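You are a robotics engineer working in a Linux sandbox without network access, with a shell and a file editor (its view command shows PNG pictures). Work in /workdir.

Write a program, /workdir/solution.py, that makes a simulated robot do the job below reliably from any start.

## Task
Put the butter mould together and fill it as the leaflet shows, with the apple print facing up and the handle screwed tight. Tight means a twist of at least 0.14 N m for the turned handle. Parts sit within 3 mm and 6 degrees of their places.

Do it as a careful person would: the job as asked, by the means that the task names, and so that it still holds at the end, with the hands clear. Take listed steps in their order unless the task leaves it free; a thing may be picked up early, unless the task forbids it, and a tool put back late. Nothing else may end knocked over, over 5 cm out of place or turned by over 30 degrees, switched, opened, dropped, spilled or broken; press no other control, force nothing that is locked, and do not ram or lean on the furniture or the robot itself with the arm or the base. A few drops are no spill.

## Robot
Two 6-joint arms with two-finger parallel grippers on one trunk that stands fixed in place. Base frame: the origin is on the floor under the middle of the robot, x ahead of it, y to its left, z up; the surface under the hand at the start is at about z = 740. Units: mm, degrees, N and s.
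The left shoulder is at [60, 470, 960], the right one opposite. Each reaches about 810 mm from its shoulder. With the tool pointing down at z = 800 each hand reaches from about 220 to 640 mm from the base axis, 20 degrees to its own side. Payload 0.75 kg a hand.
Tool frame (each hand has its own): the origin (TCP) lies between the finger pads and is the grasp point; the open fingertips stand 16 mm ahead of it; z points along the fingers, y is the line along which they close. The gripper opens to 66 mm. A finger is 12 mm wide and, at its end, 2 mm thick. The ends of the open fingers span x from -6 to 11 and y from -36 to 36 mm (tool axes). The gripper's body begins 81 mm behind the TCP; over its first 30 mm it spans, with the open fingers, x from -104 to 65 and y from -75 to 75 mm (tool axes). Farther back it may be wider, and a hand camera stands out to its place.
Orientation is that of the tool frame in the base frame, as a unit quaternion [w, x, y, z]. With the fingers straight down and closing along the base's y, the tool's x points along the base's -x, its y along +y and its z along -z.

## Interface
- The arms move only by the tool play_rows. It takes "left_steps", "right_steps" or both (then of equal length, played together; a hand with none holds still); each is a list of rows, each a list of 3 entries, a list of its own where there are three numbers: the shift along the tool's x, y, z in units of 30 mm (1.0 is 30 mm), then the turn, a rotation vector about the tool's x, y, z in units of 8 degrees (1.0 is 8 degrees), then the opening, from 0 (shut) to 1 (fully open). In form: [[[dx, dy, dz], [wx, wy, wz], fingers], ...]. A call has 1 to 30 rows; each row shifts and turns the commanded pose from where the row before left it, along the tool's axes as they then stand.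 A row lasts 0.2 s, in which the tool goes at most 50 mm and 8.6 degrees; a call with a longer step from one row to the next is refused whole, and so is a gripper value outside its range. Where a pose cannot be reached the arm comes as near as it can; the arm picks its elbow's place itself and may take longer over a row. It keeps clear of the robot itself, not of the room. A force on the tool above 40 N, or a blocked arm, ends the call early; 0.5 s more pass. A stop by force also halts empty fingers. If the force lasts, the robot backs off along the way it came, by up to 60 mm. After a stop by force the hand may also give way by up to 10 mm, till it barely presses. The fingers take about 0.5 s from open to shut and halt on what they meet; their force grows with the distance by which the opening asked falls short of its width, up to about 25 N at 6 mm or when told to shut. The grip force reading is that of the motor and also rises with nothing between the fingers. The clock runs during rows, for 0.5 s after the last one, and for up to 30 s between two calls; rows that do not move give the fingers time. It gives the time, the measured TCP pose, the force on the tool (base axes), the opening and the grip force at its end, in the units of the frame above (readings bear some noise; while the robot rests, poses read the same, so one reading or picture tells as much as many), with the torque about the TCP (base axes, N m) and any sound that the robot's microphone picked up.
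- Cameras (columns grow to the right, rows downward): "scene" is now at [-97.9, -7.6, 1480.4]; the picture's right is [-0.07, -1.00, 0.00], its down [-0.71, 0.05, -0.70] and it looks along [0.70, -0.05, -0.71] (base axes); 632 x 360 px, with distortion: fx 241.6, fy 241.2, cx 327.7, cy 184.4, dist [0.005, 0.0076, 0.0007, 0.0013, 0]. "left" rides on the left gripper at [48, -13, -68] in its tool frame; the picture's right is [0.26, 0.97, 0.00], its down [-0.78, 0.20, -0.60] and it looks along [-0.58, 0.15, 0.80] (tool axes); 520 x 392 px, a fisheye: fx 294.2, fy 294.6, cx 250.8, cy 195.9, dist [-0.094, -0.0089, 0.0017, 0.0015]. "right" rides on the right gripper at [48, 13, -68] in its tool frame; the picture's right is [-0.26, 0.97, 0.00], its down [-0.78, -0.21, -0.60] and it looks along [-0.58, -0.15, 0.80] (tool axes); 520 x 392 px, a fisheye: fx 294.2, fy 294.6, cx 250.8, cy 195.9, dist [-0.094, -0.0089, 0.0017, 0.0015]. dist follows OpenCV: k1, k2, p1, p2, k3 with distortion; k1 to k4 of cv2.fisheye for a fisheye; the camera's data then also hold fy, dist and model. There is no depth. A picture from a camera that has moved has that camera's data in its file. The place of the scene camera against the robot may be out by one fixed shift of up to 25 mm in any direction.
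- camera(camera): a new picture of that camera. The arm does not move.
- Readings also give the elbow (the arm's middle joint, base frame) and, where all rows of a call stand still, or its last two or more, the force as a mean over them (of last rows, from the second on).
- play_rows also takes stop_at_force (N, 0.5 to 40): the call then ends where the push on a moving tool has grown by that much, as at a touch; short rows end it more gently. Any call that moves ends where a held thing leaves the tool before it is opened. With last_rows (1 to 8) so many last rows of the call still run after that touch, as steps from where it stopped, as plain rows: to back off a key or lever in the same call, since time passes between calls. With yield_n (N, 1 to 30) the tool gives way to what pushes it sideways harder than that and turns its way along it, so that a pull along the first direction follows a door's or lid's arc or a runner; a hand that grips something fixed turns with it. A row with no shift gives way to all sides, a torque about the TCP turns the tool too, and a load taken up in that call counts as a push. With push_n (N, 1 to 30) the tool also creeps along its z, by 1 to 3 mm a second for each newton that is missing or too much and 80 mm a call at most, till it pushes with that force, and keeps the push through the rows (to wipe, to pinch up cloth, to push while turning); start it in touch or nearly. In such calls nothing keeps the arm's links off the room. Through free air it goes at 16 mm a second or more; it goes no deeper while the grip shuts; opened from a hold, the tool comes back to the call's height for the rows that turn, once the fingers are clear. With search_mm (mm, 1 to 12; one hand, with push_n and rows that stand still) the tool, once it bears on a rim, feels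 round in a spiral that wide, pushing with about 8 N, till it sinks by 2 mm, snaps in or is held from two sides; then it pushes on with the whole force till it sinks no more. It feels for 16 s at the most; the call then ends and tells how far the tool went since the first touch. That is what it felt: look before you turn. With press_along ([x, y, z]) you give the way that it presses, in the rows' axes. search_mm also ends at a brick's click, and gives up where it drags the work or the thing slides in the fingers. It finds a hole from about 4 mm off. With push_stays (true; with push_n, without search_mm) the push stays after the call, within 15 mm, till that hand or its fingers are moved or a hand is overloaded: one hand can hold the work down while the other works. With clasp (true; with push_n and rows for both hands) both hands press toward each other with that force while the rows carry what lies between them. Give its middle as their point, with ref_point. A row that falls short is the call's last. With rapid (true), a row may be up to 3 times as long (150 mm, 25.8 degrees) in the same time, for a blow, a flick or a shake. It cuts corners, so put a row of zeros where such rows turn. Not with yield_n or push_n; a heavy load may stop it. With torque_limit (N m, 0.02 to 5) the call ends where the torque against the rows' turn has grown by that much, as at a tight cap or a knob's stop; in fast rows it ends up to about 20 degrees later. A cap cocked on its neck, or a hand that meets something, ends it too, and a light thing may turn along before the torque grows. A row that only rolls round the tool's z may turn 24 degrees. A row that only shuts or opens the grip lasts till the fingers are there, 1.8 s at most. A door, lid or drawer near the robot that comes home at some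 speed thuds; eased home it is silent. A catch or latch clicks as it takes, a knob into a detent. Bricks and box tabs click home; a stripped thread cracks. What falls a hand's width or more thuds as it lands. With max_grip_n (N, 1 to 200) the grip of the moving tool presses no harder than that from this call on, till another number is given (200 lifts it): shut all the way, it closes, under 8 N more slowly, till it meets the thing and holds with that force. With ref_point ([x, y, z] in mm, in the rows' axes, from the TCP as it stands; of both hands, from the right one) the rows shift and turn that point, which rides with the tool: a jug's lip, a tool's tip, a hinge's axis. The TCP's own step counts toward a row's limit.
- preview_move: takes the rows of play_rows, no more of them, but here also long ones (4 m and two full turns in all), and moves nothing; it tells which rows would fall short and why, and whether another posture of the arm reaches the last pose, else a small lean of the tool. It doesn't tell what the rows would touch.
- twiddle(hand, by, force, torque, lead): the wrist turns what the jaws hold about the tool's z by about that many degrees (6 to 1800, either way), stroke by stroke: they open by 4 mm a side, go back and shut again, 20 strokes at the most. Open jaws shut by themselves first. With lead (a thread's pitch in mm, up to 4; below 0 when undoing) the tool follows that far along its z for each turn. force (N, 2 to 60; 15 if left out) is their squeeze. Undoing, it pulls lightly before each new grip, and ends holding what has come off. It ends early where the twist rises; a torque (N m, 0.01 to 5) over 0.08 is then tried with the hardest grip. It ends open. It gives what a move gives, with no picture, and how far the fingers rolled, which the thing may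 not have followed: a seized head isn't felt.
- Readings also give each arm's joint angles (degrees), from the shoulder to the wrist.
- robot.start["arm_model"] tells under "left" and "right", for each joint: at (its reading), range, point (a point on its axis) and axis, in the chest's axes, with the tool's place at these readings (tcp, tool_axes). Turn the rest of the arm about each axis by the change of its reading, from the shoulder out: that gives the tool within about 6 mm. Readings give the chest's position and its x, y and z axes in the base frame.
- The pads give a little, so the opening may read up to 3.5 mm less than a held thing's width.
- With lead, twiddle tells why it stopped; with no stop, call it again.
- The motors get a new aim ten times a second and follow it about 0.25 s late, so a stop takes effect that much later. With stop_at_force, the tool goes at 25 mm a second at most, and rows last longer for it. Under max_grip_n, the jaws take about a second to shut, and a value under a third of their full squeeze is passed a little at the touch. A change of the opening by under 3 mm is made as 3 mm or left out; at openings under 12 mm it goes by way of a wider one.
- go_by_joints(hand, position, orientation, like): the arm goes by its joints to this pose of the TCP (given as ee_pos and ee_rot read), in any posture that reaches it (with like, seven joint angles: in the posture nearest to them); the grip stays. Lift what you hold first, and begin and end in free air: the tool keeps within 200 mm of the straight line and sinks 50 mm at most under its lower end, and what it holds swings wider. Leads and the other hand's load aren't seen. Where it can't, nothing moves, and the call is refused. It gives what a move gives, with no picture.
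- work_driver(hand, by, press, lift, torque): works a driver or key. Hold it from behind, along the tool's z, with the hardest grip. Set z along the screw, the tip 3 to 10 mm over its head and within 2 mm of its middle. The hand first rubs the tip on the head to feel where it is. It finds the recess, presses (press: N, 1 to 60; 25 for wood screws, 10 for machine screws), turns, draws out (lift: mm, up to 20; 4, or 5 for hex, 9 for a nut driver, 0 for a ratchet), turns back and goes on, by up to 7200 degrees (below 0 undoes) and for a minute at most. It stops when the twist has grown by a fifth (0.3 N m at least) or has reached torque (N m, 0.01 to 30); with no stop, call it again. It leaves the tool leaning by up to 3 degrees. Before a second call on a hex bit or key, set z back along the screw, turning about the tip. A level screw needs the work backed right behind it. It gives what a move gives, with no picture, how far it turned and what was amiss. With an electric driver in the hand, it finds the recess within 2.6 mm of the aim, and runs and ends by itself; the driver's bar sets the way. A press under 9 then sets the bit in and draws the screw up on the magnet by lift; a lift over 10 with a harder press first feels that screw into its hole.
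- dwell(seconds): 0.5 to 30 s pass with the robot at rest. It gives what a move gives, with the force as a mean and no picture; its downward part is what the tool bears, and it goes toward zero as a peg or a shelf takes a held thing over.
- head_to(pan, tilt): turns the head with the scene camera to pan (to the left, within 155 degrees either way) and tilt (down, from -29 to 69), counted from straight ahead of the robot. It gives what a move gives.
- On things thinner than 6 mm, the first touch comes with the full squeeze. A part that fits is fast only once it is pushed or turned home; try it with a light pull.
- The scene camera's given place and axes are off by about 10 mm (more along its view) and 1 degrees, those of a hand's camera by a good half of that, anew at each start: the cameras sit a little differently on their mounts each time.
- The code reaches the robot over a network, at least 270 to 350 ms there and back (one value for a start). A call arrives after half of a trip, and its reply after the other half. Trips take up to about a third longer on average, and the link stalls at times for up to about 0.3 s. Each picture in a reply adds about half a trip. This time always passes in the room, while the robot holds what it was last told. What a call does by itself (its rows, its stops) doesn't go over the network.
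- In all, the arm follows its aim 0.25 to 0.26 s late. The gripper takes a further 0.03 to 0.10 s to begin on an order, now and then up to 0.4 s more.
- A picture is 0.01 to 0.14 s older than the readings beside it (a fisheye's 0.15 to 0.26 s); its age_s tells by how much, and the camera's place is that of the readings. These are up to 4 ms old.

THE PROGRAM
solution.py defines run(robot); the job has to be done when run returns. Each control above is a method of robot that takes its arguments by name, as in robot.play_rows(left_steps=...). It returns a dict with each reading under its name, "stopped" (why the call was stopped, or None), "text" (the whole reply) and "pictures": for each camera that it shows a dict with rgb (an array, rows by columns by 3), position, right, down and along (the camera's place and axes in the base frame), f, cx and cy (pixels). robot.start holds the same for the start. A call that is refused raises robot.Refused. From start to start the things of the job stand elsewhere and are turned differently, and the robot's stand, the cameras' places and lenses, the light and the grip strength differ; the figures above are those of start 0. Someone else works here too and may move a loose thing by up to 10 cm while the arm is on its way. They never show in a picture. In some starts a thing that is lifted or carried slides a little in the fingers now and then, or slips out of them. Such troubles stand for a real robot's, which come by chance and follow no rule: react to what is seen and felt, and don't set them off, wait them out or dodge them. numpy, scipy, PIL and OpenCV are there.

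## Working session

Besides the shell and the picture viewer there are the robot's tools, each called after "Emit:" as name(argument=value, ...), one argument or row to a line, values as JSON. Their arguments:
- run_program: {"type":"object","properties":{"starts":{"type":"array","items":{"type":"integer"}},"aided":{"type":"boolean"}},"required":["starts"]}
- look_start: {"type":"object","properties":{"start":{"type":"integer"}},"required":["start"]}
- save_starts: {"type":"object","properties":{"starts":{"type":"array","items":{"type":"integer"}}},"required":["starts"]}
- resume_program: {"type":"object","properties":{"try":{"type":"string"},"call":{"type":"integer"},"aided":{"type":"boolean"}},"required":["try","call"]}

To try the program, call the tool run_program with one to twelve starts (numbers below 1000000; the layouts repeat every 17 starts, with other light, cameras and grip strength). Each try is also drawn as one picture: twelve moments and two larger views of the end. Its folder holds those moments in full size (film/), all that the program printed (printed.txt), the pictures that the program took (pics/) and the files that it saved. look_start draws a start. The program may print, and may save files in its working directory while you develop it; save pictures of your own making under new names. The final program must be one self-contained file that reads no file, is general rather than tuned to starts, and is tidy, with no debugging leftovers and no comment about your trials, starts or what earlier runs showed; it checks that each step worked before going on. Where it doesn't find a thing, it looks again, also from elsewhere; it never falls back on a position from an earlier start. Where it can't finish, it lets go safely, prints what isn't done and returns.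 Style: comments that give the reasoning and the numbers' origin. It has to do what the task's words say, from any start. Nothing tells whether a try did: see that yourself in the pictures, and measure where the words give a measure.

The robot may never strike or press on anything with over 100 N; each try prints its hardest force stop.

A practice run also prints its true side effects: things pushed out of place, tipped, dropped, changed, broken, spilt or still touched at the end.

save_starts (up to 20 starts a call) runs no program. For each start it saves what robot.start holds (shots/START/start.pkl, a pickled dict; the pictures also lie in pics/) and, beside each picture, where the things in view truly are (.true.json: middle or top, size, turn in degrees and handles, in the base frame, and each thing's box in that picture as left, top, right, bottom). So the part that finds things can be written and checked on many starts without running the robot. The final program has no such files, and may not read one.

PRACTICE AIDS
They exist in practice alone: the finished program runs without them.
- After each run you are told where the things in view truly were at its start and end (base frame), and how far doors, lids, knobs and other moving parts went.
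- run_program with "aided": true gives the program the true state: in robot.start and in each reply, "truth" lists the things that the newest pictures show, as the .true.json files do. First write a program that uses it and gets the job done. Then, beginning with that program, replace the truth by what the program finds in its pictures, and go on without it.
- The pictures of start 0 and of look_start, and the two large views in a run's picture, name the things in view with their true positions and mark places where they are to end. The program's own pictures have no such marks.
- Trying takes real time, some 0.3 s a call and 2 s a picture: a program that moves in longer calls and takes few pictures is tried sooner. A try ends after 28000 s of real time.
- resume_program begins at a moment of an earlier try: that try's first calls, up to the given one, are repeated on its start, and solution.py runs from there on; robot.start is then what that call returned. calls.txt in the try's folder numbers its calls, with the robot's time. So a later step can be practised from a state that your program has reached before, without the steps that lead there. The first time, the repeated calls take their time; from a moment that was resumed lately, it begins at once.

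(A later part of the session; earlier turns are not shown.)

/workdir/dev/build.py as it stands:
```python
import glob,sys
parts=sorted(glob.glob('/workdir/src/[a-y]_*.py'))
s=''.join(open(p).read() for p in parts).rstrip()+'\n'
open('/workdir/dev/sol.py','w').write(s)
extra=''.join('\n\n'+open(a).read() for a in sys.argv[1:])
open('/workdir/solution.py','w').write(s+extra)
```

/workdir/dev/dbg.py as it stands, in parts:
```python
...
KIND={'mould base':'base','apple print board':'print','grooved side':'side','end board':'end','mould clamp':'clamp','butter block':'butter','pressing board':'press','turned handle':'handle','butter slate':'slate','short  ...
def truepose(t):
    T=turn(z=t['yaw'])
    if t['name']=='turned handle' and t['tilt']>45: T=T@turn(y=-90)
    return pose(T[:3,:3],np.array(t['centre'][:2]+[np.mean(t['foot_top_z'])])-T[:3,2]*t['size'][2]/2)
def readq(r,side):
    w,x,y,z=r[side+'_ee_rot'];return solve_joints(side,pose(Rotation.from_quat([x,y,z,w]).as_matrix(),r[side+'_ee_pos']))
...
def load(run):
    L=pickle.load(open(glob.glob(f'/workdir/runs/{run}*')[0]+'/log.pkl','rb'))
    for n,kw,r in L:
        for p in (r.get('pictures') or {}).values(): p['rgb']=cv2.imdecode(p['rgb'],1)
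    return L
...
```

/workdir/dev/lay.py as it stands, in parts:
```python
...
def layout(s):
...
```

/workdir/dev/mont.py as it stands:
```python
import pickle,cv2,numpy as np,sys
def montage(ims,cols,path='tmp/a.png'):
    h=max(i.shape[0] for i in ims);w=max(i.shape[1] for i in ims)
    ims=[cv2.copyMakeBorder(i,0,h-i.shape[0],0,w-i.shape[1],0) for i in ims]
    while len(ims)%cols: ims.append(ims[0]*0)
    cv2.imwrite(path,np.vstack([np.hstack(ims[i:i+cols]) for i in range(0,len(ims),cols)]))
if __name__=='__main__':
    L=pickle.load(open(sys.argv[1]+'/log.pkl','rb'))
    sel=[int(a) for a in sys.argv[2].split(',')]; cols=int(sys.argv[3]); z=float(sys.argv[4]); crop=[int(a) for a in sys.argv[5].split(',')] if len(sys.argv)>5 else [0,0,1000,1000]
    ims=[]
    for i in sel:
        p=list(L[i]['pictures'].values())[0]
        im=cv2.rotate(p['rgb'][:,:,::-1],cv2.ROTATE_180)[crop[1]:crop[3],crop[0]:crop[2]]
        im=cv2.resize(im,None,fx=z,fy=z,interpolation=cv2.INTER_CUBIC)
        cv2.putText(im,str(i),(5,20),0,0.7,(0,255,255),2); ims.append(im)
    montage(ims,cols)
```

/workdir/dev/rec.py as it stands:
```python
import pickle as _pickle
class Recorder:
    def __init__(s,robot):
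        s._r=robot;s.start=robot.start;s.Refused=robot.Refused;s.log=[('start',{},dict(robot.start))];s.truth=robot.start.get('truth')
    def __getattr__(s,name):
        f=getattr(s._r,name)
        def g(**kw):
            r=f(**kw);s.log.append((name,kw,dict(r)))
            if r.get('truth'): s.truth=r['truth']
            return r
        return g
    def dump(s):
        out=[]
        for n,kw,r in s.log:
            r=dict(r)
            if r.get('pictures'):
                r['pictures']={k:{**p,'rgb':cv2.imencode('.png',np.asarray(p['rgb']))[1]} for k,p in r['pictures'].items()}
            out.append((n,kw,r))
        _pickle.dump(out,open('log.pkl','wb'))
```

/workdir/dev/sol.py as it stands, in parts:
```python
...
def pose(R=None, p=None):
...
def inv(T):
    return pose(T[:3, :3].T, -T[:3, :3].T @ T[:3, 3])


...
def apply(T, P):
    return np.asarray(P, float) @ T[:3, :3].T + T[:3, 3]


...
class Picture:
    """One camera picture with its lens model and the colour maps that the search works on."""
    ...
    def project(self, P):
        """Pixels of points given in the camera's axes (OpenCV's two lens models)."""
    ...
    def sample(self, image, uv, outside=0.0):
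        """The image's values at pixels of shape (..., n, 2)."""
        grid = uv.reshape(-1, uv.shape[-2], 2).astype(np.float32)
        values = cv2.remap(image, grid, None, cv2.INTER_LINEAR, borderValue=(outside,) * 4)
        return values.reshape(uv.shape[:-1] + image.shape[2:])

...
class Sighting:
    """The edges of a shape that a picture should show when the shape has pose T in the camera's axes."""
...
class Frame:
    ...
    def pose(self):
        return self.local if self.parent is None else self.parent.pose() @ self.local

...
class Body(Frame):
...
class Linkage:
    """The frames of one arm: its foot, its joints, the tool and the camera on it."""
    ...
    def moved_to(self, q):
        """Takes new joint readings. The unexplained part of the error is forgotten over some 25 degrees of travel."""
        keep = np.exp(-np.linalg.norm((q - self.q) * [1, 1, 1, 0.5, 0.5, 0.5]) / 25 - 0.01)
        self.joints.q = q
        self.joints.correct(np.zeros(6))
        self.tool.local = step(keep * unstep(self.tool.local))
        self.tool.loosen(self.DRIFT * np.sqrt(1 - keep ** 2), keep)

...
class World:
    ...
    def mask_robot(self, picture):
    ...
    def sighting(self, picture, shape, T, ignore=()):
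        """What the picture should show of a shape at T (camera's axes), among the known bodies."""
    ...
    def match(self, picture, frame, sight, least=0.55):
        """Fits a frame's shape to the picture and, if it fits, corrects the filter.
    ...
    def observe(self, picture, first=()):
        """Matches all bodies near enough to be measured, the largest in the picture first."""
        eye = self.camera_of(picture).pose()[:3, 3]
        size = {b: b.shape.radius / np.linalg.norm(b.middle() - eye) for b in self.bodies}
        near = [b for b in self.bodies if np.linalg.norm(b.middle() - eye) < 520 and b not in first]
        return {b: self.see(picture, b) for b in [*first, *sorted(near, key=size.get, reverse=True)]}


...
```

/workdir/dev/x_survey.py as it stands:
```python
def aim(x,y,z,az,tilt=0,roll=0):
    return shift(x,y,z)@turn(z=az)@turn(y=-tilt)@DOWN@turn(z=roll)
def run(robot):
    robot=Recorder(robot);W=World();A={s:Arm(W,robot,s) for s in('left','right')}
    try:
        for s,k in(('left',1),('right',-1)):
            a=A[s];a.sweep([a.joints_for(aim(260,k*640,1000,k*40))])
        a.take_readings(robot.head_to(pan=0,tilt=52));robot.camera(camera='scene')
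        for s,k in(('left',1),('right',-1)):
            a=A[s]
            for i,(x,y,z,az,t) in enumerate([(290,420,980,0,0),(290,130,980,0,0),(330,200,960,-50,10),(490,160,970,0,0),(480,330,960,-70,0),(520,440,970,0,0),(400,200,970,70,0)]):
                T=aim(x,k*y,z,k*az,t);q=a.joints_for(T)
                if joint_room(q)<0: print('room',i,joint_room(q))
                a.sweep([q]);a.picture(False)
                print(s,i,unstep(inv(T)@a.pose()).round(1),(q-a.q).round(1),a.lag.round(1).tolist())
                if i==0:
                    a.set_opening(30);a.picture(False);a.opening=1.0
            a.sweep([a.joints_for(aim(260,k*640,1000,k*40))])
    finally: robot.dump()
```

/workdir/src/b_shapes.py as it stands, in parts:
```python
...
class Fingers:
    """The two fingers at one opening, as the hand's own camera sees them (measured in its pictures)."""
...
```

View /workdir/tmp/a.png

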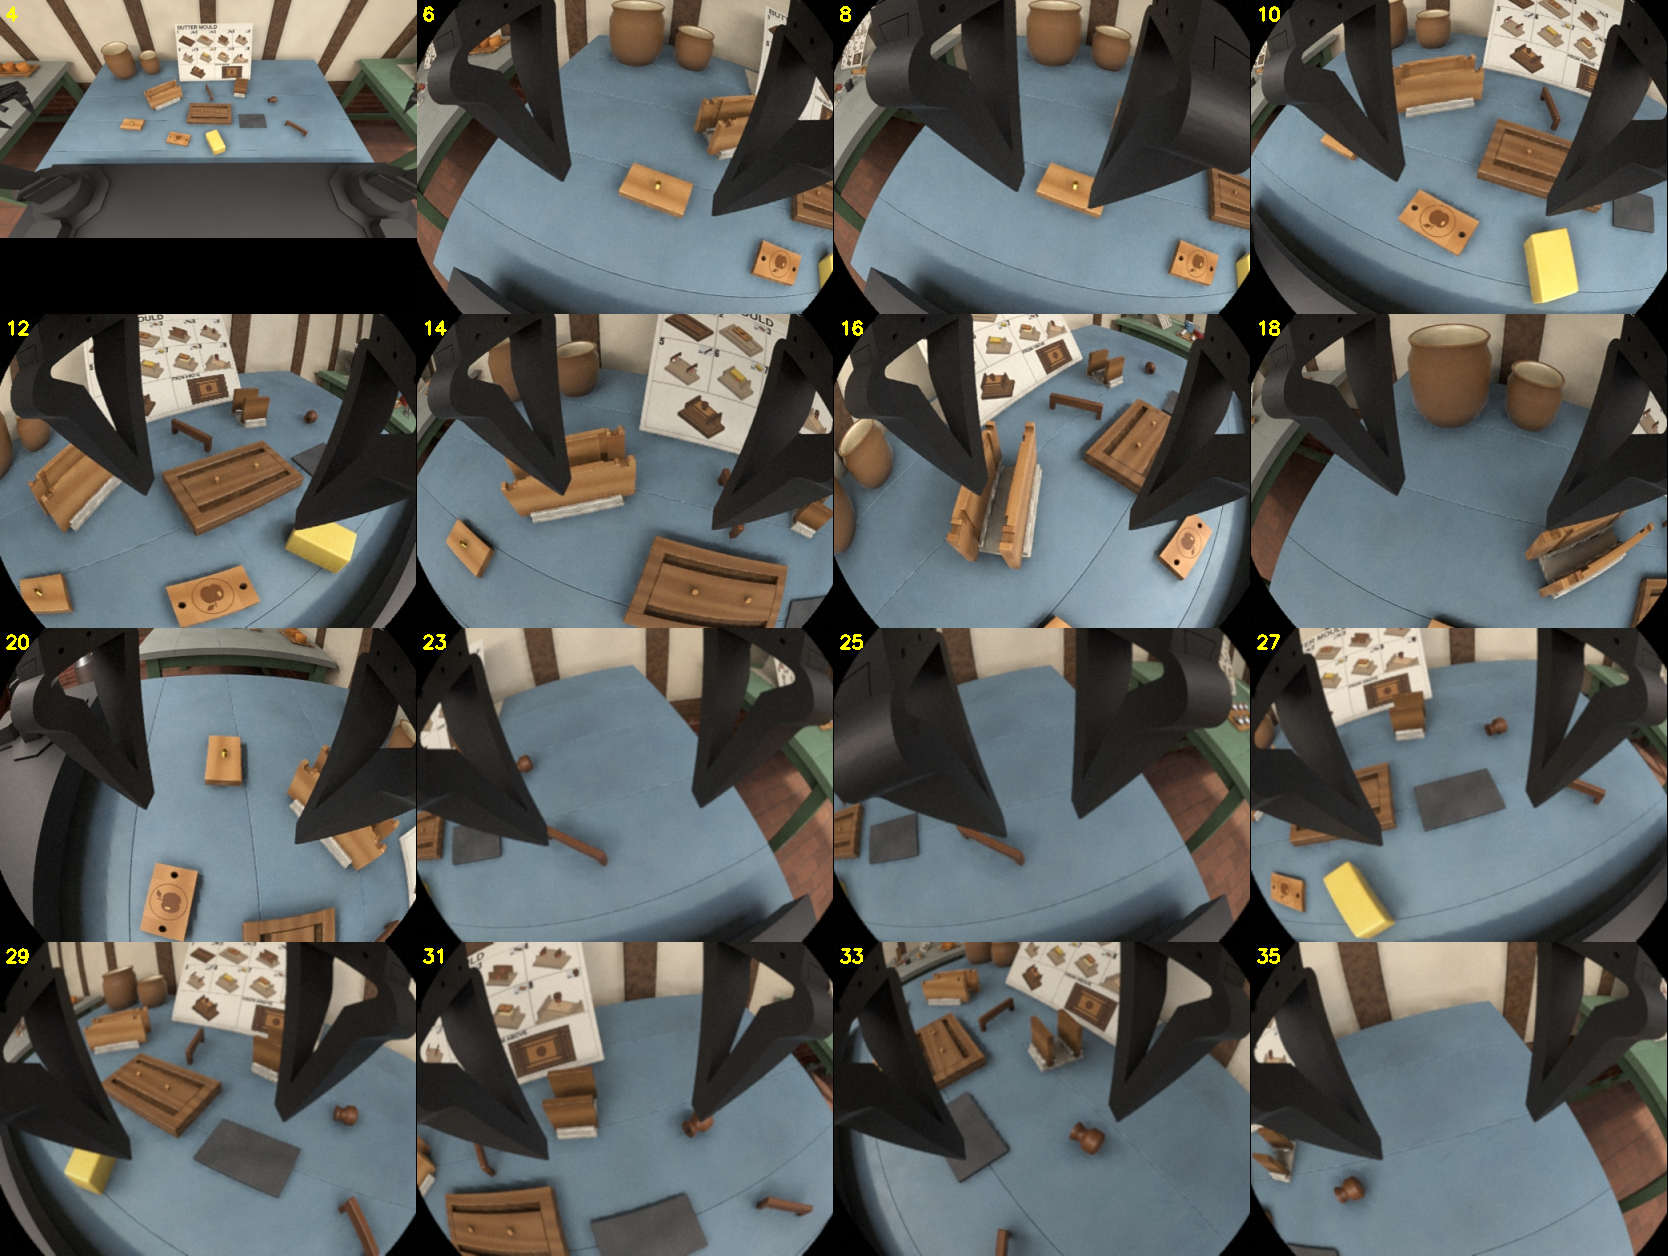

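```bash
cd /workdir; sed -i '/print(s,i,unstep/d; s/(290,420,980,0,0)/(330,380,980,0,0)/; s/(520,440,970,0,0)/(530,400,970,-10,0)/; s/tilt=52/tilt=48/' dev/x_survey.py; python dev/build.py dev/rec.py dev/x_survey.py
```

```text
(no output)
```

Emit:
run_program(
  starts=[0,1,2,4,5,6,7,9],
  aided=true,
)

```text
start 0: the program ran to its end; ended at 88 s after 38 calls; force stops 0; side effects: none; picture: runs/012_start0/film.png
truly, at the start (base frame, mm): mould base middle [554.0, -38.0, 756.0], turned 99.0 degrees; apple print board middle [392.0, 120.0, 746.0], turned 152.0 degrees; grooved side middle [603.0, 261.0, 786.0], turned -103.0 degrees; end board middle [534.0, -257.0, 781.0], turned -22.0 degrees; mould clamp middle [594.0, -395.0, 759.0], turned -104.0 degrees; grooved side middle [658.0, 248.0, 786.0], turned 77.0 degrees; end board middle [583.0, -276.0, 781.0], turned -22.0 degrees; mould clamp middle [573.0, -486.0, 759.0], turned 89.0 degrees; butter block middle [359.0, -119.0, 762.0], turned 78.0 degrees; pressing board middle [484.0, 362.0, 755.0], turned -132.0 degrees; turned handle middle [660.0, -269.0, 757.0], turned -129.0 degrees; butter slate middle [445.0, -270.0, 743.0], turned -90.0 degrees; short rack middle [559.0, -267.0, 750.0], turned -112.0 degrees
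truly, at the end (base frame, mm): mould base middle [554.0, -38.0, 756.0], turned 99.0 degrees; apple print board middle [392.0, 120.0, 746.0], turned 152.0 degrees; grooved side middle [603.0, 261.0, 786.0], turned -103.0 degrees; end board middle [534.0, -257.0, 781.0], turned -22.0 degrees; mould clamp middle [594.0, -395.0, 759.0], turned -104.0 degrees; grooved side middle [658.0, 248.0, 786.0], turned 77.0 degrees; end board middle [583.0, -276.0, 781.0], turned -22.0 degrees; mould clamp middle [573.0, -486.0, 759.0], turned 89.0 degrees; butter block middle [359.0, -119.0, 762.0], turned 78.0 degrees; pressing board middle [484.0, 362.0, 755.0], turned -132.0 degrees; turned handle middle [660.0, -269.0, 757.0], turned -129.0 degrees

start 1: the program ran to its end; ended at 90 s after 38 calls; force stops 0; side effects: none; picture: runs/012_start1/film.png
truly, at the start (base frame, mm): mould base middle [437.0, 31.0, 756.0], turned 19.0 degrees; apple print board middle [381.0, 293.0, 746.0], turned 98.0 degrees; grooved side middle [500.0, 330.0, 786.0], turned -105.0 degrees; end board middle [594.0, -162.0, 781.0], turned 22.0 degrees; mould clamp middle [596.0, 86.0, 759.0], turned 178.0 degrees; grooved side middle [554.0, 315.0, 786.0], turned 75.0 degrees; end board middle [642.0, -142.0, 781.0], turned 22.0 degrees; mould clamp middle [246.0, -109.0, 759.0], turned 134.0 degrees; butter block middle [740.0, -382.0, 762.0], turned -139.0 degrees; pressing board middle [394.0, 482.0, 755.0], turned -42.0 degrees; turned handle middle [364.0, -219.0, 757.0], turned -16.0 degrees; butter slate middle [445.0, -170.0, 743.0], turned -90.0 degrees; long rack middle [527.0, 322.0, 750.0], turned -105.0 degrees; short rack middle [618.0, -152.0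, 750.0], turned -68.0 degrees
truly, at the end (base frame, mm): mould base middle [437.0, 31.0, 756.0], turned 19.0 degrees; apple print board middle [381.0, 293.0, 746.0], turned 98.0 degrees; grooved side middle [500.0, 330.0, 786.0], turned -105.0 degrees; end board middle [594.0, -162.0, 781.0], turned 22.0 degrees; mould clamp middle [596.0, 86.0, 759.0], turned 178.0 degrees; grooved side middle [554.0, 315.0, 786.0], turned 75.0 degrees; end board middle [642.0, -142.0, 781.0], turned 22.0 degrees; mould clamp middle [246.0, -109.0, 759.0], turned 134.0 degrees; butter block middle [740.0, -382.0, 762.0], turned -139.0 degrees; pressing board middle [394.0, 482.0, 755.0], turned -42.0 degrees; turned handle middle [364.0, -219.0, 757.0], turned -16.0 degrees

start 2: the program ran to its end; ended at 86 s after 38 calls; force stops 0; side effects: none; picture: runs/012_start2/film.png
truly, at the start (base frame, mm): mould base middle [552.0, 33.0, 756.0], turned -169.0 degrees; apple print board middle [331.0, 20.0, 746.0], turned 58.0 degrees; grooved side middle [542.0, 339.0, 786.0], turned -66.0 degrees; end board middle [548.0, -178.0, 781.0], turned 3.0 degrees; mould clamp middle [662.0, -231.0, 759.0], turned 15.0 degrees; grooved side middle [592.0, 363.0, 786.0], turned 114.0 degrees; end board middle [600.0, -176.0, 781.0], turned 3.0 degrees; mould clamp middle [639.0, -389.0, 759.0], turned 39.0 degrees; butter block middle [362.0, -192.0, 766.0], turned 37.0 degrees; pressing board middle [402.0, 300.0, 755.0], turned 23.0 degrees; turned handle middle [537.0, -388.0, 757.0], turned -117.0 degrees; butter slate middle [446.0, -161.0, 743.0], turned -75.0 degrees; short rack middle [574.0, -177.0, 750.0], turned -87.0 degrees; long rack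 middle [567.0, 351.0, 750.0], turned -66.0 degrees
truly, at the end (base frame, mm): mould base middle [552.0, 33.0, 756.0], turned -169.0 degrees; apple print board middle [331.0, 20.0, 746.0], turned 58.0 degrees; grooved side middle [542.0, 339.0, 786.0], turned -66.0 degrees; end board middle [548.0, -178.0, 781.0], turned 3.0 degrees; mould clamp middle [662.0, -231.0, 759.0], turned 15.0 degrees; grooved side middle [592.0, 363.0, 786.0], turned 114.0 degrees; end board middle [600.0, -176.0, 781.0], turned 3.0 degrees; mould clamp middle [639.0, -389.0, 759.0], turned 39.0 degrees; butter block middle [362.0, -192.0, 766.0], turned 37.0 degrees; pressing board middle [402.0, 300.0, 755.0], turned 23.0 degrees; turned handle middle [537.0, -388.0, 757.0], turned -117.0 degrees

start 4: the program ran to its end; ended at 85 s after 38 calls; force stops 0; side effects: none; picture: runs/012_start4/film.png
truly, at the start (base frame, mm): mould base middle [374.0, 115.0, 756.0], turned 38.0 degrees; apple print board middle [436.0, 331.0, 746.0], turned 19.0 degrees; grooved side middle [559.0, 313.0, 786.0], turned -107.0 degrees; end board middle [569.0, -162.0, 781.0], turned -9.0 degrees; mould clamp middle [604.0, -282.0, 759.0], turned -179.0 degrees; grooved side middle [613.0, 297.0, 786.0], turned 73.0 degrees; end board middle [620.0, -170.0, 781.0], turned -9.0 degrees; mould clamp middle [570.0, 24.0, 759.0], turned 131.0 degrees; butter block middle [249.0, -219.0, 762.0], turned 20.0 degrees; pressing board middle [439.0, 455.0, 755.0], turned 47.0 degrees; turned handle middle [734.0, -342.0, 757.0], turned 97.0 degrees; butter slate middle [445.0, -170.0, 743.0], turned -90.0 degrees; long rack middle [586.0, 305.0, 750.0], turned -107.0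 degrees
truly, at the end (base frame, mm): mould base middle [374.0, 115.0, 756.0], turned 38.0 degrees; apple print board middle [436.0, 331.0, 746.0], turned 19.0 degrees; grooved side middle [559.0, 313.0, 786.0], turned -107.0 degrees; end board middle [569.0, -162.0, 781.0], turned -9.0 degrees; mould clamp middle [604.0, -282.0, 759.0], turned -179.0 degrees; grooved side middle [613.0, 297.0, 786.0], turned 73.0 degrees; end board middle [620.0, -170.0, 781.0], turned -9.0 degrees; mould clamp middle [570.0, 24.0, 759.0], turned 131.0 degrees; butter block middle [249.0, -219.0, 762.0], turned 20.0 degrees; pressing board middle [439.0, 455.0, 755.0], turned 47.0 degrees; turned handle middle [734.0, -342.0, 757.0], turned 97.0 degrees

start 5: the program ran to its end; ended at 86 s after 38 calls; force stops 0; side effects: none; picture: runs/012_start5/film.png
truly, at the start (base frame, mm): mould base middle [434.0, 87.0, 756.0], turned 129.0 degrees; apple print board middle [656.0, 431.0, 746.0], turned 88.0 degrees; grooved side middle [533.0, 359.0, 786.0], turned -95.0 degrees; end board middle [541.0, -102.0, 781.0], turned -7.0 degrees; mould clamp middle [725.0, -333.0, 759.0], turned -173.0 degrees; grooved side middle [589.0, 354.0, 786.0], turned 85.0 degrees; end board middle [592.0, -108.0, 781.0], turned -7.0 degrees; mould clamp middle [586.0, -230.0, 759.0], turned 153.0 degrees; butter block middle [440.0, -175.0, 769.0], turned -142.0 degrees; pressing board middle [305.0, 395.0, 755.0], turned -15.0 degrees; turned handle middle [457.0, -315.0, 757.0], turned 68.0 degrees; butter slate middle [452.0, -131.0, 743.0], turned -79.0 degrees; short rack middle [566.0, -105.0, 750.0], turned -97.0 degrees; long rack middle [561.0, 356.0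, 750.0], turned -95.0 degrees
truly, at the end (base frame, mm): mould base middle [434.0, 87.0, 756.0], turned 129.0 degrees; apple print board middle [656.0, 431.0, 746.0], turned 88.0 degrees; grooved side middle [533.0, 359.0, 786.0], turned -95.0 degrees; end board middle [541.0, -102.0, 781.0], turned -7.0 degrees; mould clamp middle [725.0, -333.0, 759.0], turned -173.0 degrees; grooved side middle [589.0, 354.0, 786.0], turned 85.0 degrees; end board middle [592.0, -108.0, 781.0], turned -7.0 degrees; mould clamp middle [586.0, -230.0, 759.0], turned 153.0 degrees; butter block middle [440.0, -175.0, 769.0], turned -142.0 degrees; pressing board middle [305.0, 395.0, 755.0], turned -15.0 degrees; turned handle middle [457.0, -315.0, 757.0], turned 68.0 degrees

start 6: the program ran to its end; ended at 88 s after 38 calls; force stops 0; side effects: none; picture: runs/012_start6/film.png
truly, at the start (base frame, mm): mould base middle [460.0, -33.0, 756.0], turned 32.0 degrees; apple print board middle [253.0, 92.0, 746.0], turned 127.0 degrees; grooved side middle [592.0, 199.0, 786.0], turned -95.0 degrees; end board middle [549.0, -265.0, 781.0], turned 7.0 degrees; mould clamp middle [657.0, -200.0, 759.0], turned -178.0 degrees; grooved side middle [648.0, 194.0, 786.0], turned 85.0 degrees; end board middle [600.0, -259.0, 781.0], turned 7.0 degrees; mould clamp middle [284.0, -337.0, 759.0], turned 25.0 degrees; butter block middle [363.0, -214.0, 767.0], turned 161.0 degrees; pressing board middle [297.0, 314.0, 755.0], turned 173.0 degrees; turned handle middle [606.0, -398.0, 757.0], turned 176.0 degrees; butter slate middle [437.0, -258.0, 743.0], turned -81.0 degrees; short rack middle [574.0, -262.0, 750.0], turned -83.0 degrees
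truly, at the end (base frame, mm): mould base middle [460.0, -33.0, 756.0], turned 32.0 degrees; apple print board middle [253.0, 92.0, 746.0], turned 127.0 degrees; grooved side middle [592.0, 199.0, 786.0], turned -95.0 degrees; end board middle [549.0, -265.0, 781.0], turned 7.0 degrees; mould clamp middle [657.0, -200.0, 759.0], turned -178.0 degrees; grooved side middle [648.0, 194.0, 786.0], turned 85.0 degrees; end board middle [600.0, -259.0, 781.0], turned 7.0 degrees; mould clamp middle [284.0, -337.0, 759.0], turned 25.0 degrees; butter block middle [363.0, -214.0, 767.0], turned 161.0 degrees; pressing board middle [297.0, 314.0, 755.0], turned 173.0 degrees; turned handle middle [606.0, -398.0, 757.0], turned 176.0 degrees

start 7: the program ran to its end; ended at 85 s after 38 calls; force stops 0; side effects: none; picture: runs/012_start7/film.png
truly, at the start (base frame, mm): mould base middle [457.0, 144.0, 756.0], turned -99.0 degrees; apple print board middle [321.0, 310.0, 746.0], turned -87.0 degrees; grooved side middle [573.0, 309.0, 786.0], turned -90.0 degrees; end board middle [563.0, -101.0, 781.0], turned 7.0 degrees; mould clamp middle [603.0, 51.0, 759.0], turned -168.0 degrees; grooved side middle [629.0, 308.0, 786.0], turned 90.0 degrees; end board middle [614.0, -95.0, 781.0], turned 7.0 degrees; mould clamp middle [711.0, -225.0, 759.0], turned -119.0 degrees; butter block middle [433.0, -209.0, 762.0], turned -80.0 degrees; pressing board middle [728.0, 398.0, 755.0], turned 18.0 degrees; turned handle middle [449.0, -316.0, 757.0], turned 92.0 degrees; butter slate middle [445.0, -70.0, 743.0], turned -90.0 degrees; short rack middle [588.0, -98.0, 750.0], turned -83.0 degrees
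truly, at the end (base frame, mm): mould base middle [457.0, 144.0, 756.0], turned -99.0 degrees; apple print board middle [321.0, 310.0, 746.0], turned -87.0 degrees; grooved side middle [573.0, 309.0, 786.0], turned -90.0 degrees; end board middle [563.0, -101.0, 781.0], turned 7.0 degrees; mould clamp middle [603.0, 51.0, 759.0], turned -168.0 degrees; grooved side middle [629.0, 308.0, 786.0], turned 90.0 degrees; end board middle [614.0, -95.0, 781.0], turned 7.0 degrees; mould clamp middle [711.0, -225.0, 759.0], turned -119.0 degrees; butter block middle [433.0, -209.0, 762.0], turned -80.0 degrees; pressing board middle [728.0, 398.0, 755.0], turned 18.0 degrees; turned handle middle [449.0, -316.0, 757.0], turned 92.0 degrees

start 9: the program ran to its end; ended at 85 s after 38 calls; force stops 0; side effects: none; picture: runs/012_start9/film.png
truly, at the start (base frame, mm): mould base middle [552.0, 60.0, 756.0], turned -87.0 degrees; apple print board middle [287.0, 219.0, 746.0], turned -94.0 degrees; grooved side middle [502.0, 346.0, 786.0], turned -123.0 degrees; end board middle [610.0, -139.0, 781.0], turned -11.0 degrees; mould clamp middle [395.0, -377.0, 759.0], turned -128.0 degrees; grooved side middle [549.0, 315.0, 786.0], turned 57.0 degrees; end board middle [661.0, -148.0, 781.0], turned -11.0 degrees; mould clamp middle [742.0, -282.0, 759.0], turned -42.0 degrees; butter block middle [409.0, 129.0, 762.0], turned -58.0 degrees; pressing board middle [287.0, 436.0, 755.0], turned 30.0 degrees; turned handle middle [548.0, -133.0, 757.0], turned -123.0 degrees
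truly, at the end (base frame, mm): mould base middle [552.0, 60.0, 756.0], turned -87.0 degrees; apple print board middle [287.0, 219.0, 746.0], turned -94.0 degrees; grooved side middle [502.0, 346.0, 786.0], turned -123.0 degrees; end board middle [610.0, -139.0, 781.0], turned -11.0 degrees; mould clamp middle [395.0, -377.0, 759.0], turned -128.0 degrees; grooved side middle [549.0, 315.0, 786.0], turned 57.0 degrees; end board middle [661.0, -148.0, 781.0], turned -11.0 degrees; mould clamp middle [742.0, -282.0, 759.0], turned -42.0 degrees; butter block middle [409.0, 129.0, 762.0], turned -58.0 degrees; pressing board middle [287.0, 436.0, 755.0], turned 30.0 degrees; turned handle middle [548.0, -133.0, 757.0], turned -123.0 degrees
```

```bash
cd /workdir; cat >> dev/dbg.py <<'EOF'
def truths(s):
    from lay import layout
    return [t for t in layout(s) if t['name'] in KIND]
def replay_pics(L,W,A):
    "yield pictures of a log, keeping the arms' readings"
    for i,(n,kw,r) in enumerate(L):
        if 'left_ee_pos' in r:
            for s,a in A.items(): a.moved_to(readq(r,s));a.width=r[s+'_gripper_width']
        if n=='camera':
            for k,p in r['pictures'].items(): yield i,k,p
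EOF
cat > dev/t2.py <<'EOF'
from dbg import *
for run in sorted(glob.glob('runs/01[12]_*')):
    s=int(run.split('start')[1]);L=load(run[5:]);W=World();A={k:Linkage(W,k,readq(L[0][2],k)) for k in('left','right')}
    for t in truths(s): Body(W,KIND[t['name']],None,truepose(t),[.5,.5,.1,.05,.05,.5] if t['tilt']<2 else [2,2,2,4,4,2])
    st={}
    for i,k,p in replay_pics(L,W,A):
        if k=='scene': continue
        pic=Picture(p,A[k])
        if i in(6,8,23,25): f=Fingers(A[k].width);W.match(pic,A[k].tool,lambda T:Sighting(pic,f,T))
        W.mask_robot(pic);o=W.observe(pic);r,g,b=cv2.split(pic.rgb);w=(r-b)/(r+b+20);gr=(g-b)/np.maximum(r-b,10);tb=(w<-.05)&~pic.blocked;t0=np.median(w[tb]);b0=np.median(pic.rgb.sum(2)[tb])
        st.setdefault((k,'table'),[]).append(np.c_[w[tb],pic.rgb.sum(2)[tb]/b0,gr[tb]][::50])
        for B in W.bodies:
            T=inv(A[k].camera.pose())@B.pose();P=W.sighting(pic,B.shape,T,[B]).skin
            if len(P):
                uv=pic.project(apply(T,P))[None];st.setdefault((k,B.kind),[]).append(np.c_[pic.sample(w,uv)[0],pic.sample(pic.rgb.sum(2),uv)[0]/b0,pic.sample(gr,uv)[0]])
    for k in A:
        f=lambda n,c:'%s %.2f/%.2f/%.2f'%(n[:5],*np.percentile(np.vstack(st[k,n])[:,c],[15,50,85])) if (k,n) in st else ''
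        print(s,k[0],f('table',0),f('slate',0),f('slate',1),f('short rack',0),f('clamp',0),f('base',2),f('press',2),f('butter',2),A[k].joints.offset.round(1))
EOF
python dev/t2.py
```

```text
12 l table -0.12/-0.11/-0.10 slate -0.12/-0.11/0.01 slate 0.64/0.99/1.04 short -0.09/0.09/0.37 clamp -0.11/0.01/0.06 base -1.00/0.45/0.47 press -1.02/0.49/0.52 butte -1.15/0.71/0.84 [ 1.7  2.5 -1.5 -4.1  2.3  3.1]
12 r table -0.11/-0.10/-0.09 slate -0.00/0.02/0.03 slate 0.55/0.60/0.65 short 0.06/0.08/0.11 clamp 0.15/0.27/0.32 base 0.44/0.45/0.47  butte 0.73/0.78/0.80 [-0.1 -0.1  0.3  0.1 -0.4  2.6]
0 l table -0.10/-0.09/-0.08 slate -0.05/-0.00/0.02 slate 0.45/0.61/0.64 short 0.06/0.09/0.12 clamp 0.12/0.24/0.36 base 0.43/0.45/0.46 press 0.48/0.50/0.62 butte 0.73/0.80/0.83 [ 0.1  0.2 -0.4 -0.1  0.4 -2.7]
0 r table -0.12/-0.10/-0.09 slate -0.00/0.02/0.02 slate 0.56/0.62/0.69 short 0.06/0.09/0.13 clamp 0.19/0.28/0.34 base 0.46/0.47/0.48 press 0.49/0.50/0.50 butte 0.77/0.86/0.98 [-1.2 -0.1  0.1  2.8  1.3  0.9]
1 l table -0.12/-0.11/-0.10 slate -0.12/-0.11/0.00 slate 0.61/0.91/1.05 short -0.11/-0.03/0.30 clamp -0.13/-0.12/-0.12 base -1.19/0.45/0.48 press -1.07/0.51/0.53 butte -1.05/0.31/0.76 [-1.9 -2.3  4.1  3.5  2.2 -4.4]
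1 r table -0.11/-0.10/-0.09 slate 0.01/0.02/0.03 slate 0.54/0.59/0.65 short 0.06/0.08/0.11 clamp 0.21/0.29/0.33 base 0.43/0.45/0.46  butte 0.71/0.72/0.74 [ 1.1  0.3 -0.3 -3.4  1.1 -1.3]
2 l table -0.11/-0.10/-0.09 slate -0.01/0.02/0.02 slate 0.48/0.56/0.63 short 0.05/0.09/0.12 clamp 0.07/0.17/0.23 base 0.44/0.45/0.46 press 0.48/0.50/0.63 butte 0.73/0.74/0.78 [ 0.2  0.1 -0.5 -0.2  2.3  0.4]
2 r table -0.15/-0.14/-0.12 slate -0.03/-0.01/-0.00 slate 0.50/0.57/0.64 short 0.03/0.04/0.07 clamp 0.20/0.27/0.32 base 0.47/0.48/0.49 press 0.50/0.53/0.54 butte 0.81/0.88/1.00 [-0.3  0.2 -0.5  0.5  0.8 -1.8]
4 l table -0.11/-0.10/-0.08 slate -0.01/0.02/0.03 slate 0.58/0.63/0.67 short 0.06/0.09/0.12 clamp 0.22/0.30/0.33 base 0.41/0.42/0.44 press 0.45/0.48/0.63 butte 0.71/0.72/0.73 [-0.5 -0.   0.2  1.7 -0.1 -0.1]
4 r table -0.10/-0.09/-0.08 slate 0.01/0.03/0.04 slate 0.54/0.59/0.63 short 0.07/0.09/0.12 clamp 0.20/0.28/0.34 base 0.41/0.43/0.44  butte 0.68/0.73/0.81 [ 1.2  0.2  0.1 -3.9  1.2  2.8]
5 l table -0.16/-0.15/-0.13 slate -0.05/-0.02/-0.00 slate 0.34/0.50/0.57 short 0.01/0.04/0.07 clamp 0.08/0.19/0.27 base 0.48/0.49/0.51 press 0.52/0.55/0.67 butte 0.77/0.81/0.82 [-0.  -0.1 -0.2  0.4  1.6 -2.8]
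5 r table -0.14/-0.13/-0.12 slate -0.03/-0.00/0.02 slate 0.40/0.55/0.61 short 0.03/0.05/0.08 clamp 0.21/0.28/0.32 base 0.50/0.51/0.52 press 0.53/0.55/0.57 butte 0.79/0.81/0.84 [-1.2  0.3 -0.1  3.8 -1.1  4.5]
6 l table -0.09/-0.08/-0.07 slate -0.09/-0.08/0.03 slate 0.63/0.97/1.05 short -0.04/0.14/0.38 clamp -0.08/0.07/0.25 base -0.28/0.46/0.48 press -0.18/0.49/0.53 butte 0.15/0.69/0.79 [-0.5 -4.   2.4 -2.7  3.1  3.3]
6 r table -0.09/-0.07/-0.06 slate 0.04/0.06/0.07 slate 0.49/0.59/0.65 short 0.10/0.12/0.14 clamp 0.26/0.33/0.37 base 0.43/0.44/0.45 press 0.53/0.53/0.53 butte 0.71/0.76/0.82 [ 0.7 -0.1  0.2 -2.1 -0.3  1.3]
7 l table -0.11/-0.11/-0.09 slate -0.02/0.01/0.02 slate 0.54/0.59/0.63 short 0.04/0.08/0.10 clamp 0.08/0.25/0.32 base 0.45/0.47/0.48 press 0.48/0.50/0.62 butte 0.74/0.76/0.77 [-1.4  0.1 -0.3  4.1 -0.4 -1.9]
7 r table -0.10/-0.09/-0.08 slate 0.02/0.04/0.05 slate 0.57/0.63/0.69 short 0.07/0.09/0.11 clamp 0.16/0.28/0.34 base 0.43/0.44/0.45 press 0.44/0.46/0.51 butte 0.70/0.71/0.75 [-0.3  0.3 -0.6  1.9 -1.7 -0.6]
9 l table -0.12/-0.11/-0.10 slate -0.12/-0.12/0.00 slate 0.66/0.99/1.10 short 0.12/0.36/0.38 clamp -0.09/-0.08/0.01 base -0.91/0.44/0.46 press -1.25/-1.15/-1.00 butte -1.09/0.43/0.73 [-0.3 -2.9  2.4  1.7  4.7 -3.1]
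9 r table -0.14/-0.13/-0.12 slate -0.03/-0.01/-0.01 slate 0.55/0.60/0.65 short 0.03/0.05/0.08 clamp 0.19/0.28/0.33 base 0.43/0.45/0.46  butte 0.75/0.76/0.78 [-0.8 -0.  -0.1  2.4 -0.2  1.6]
```

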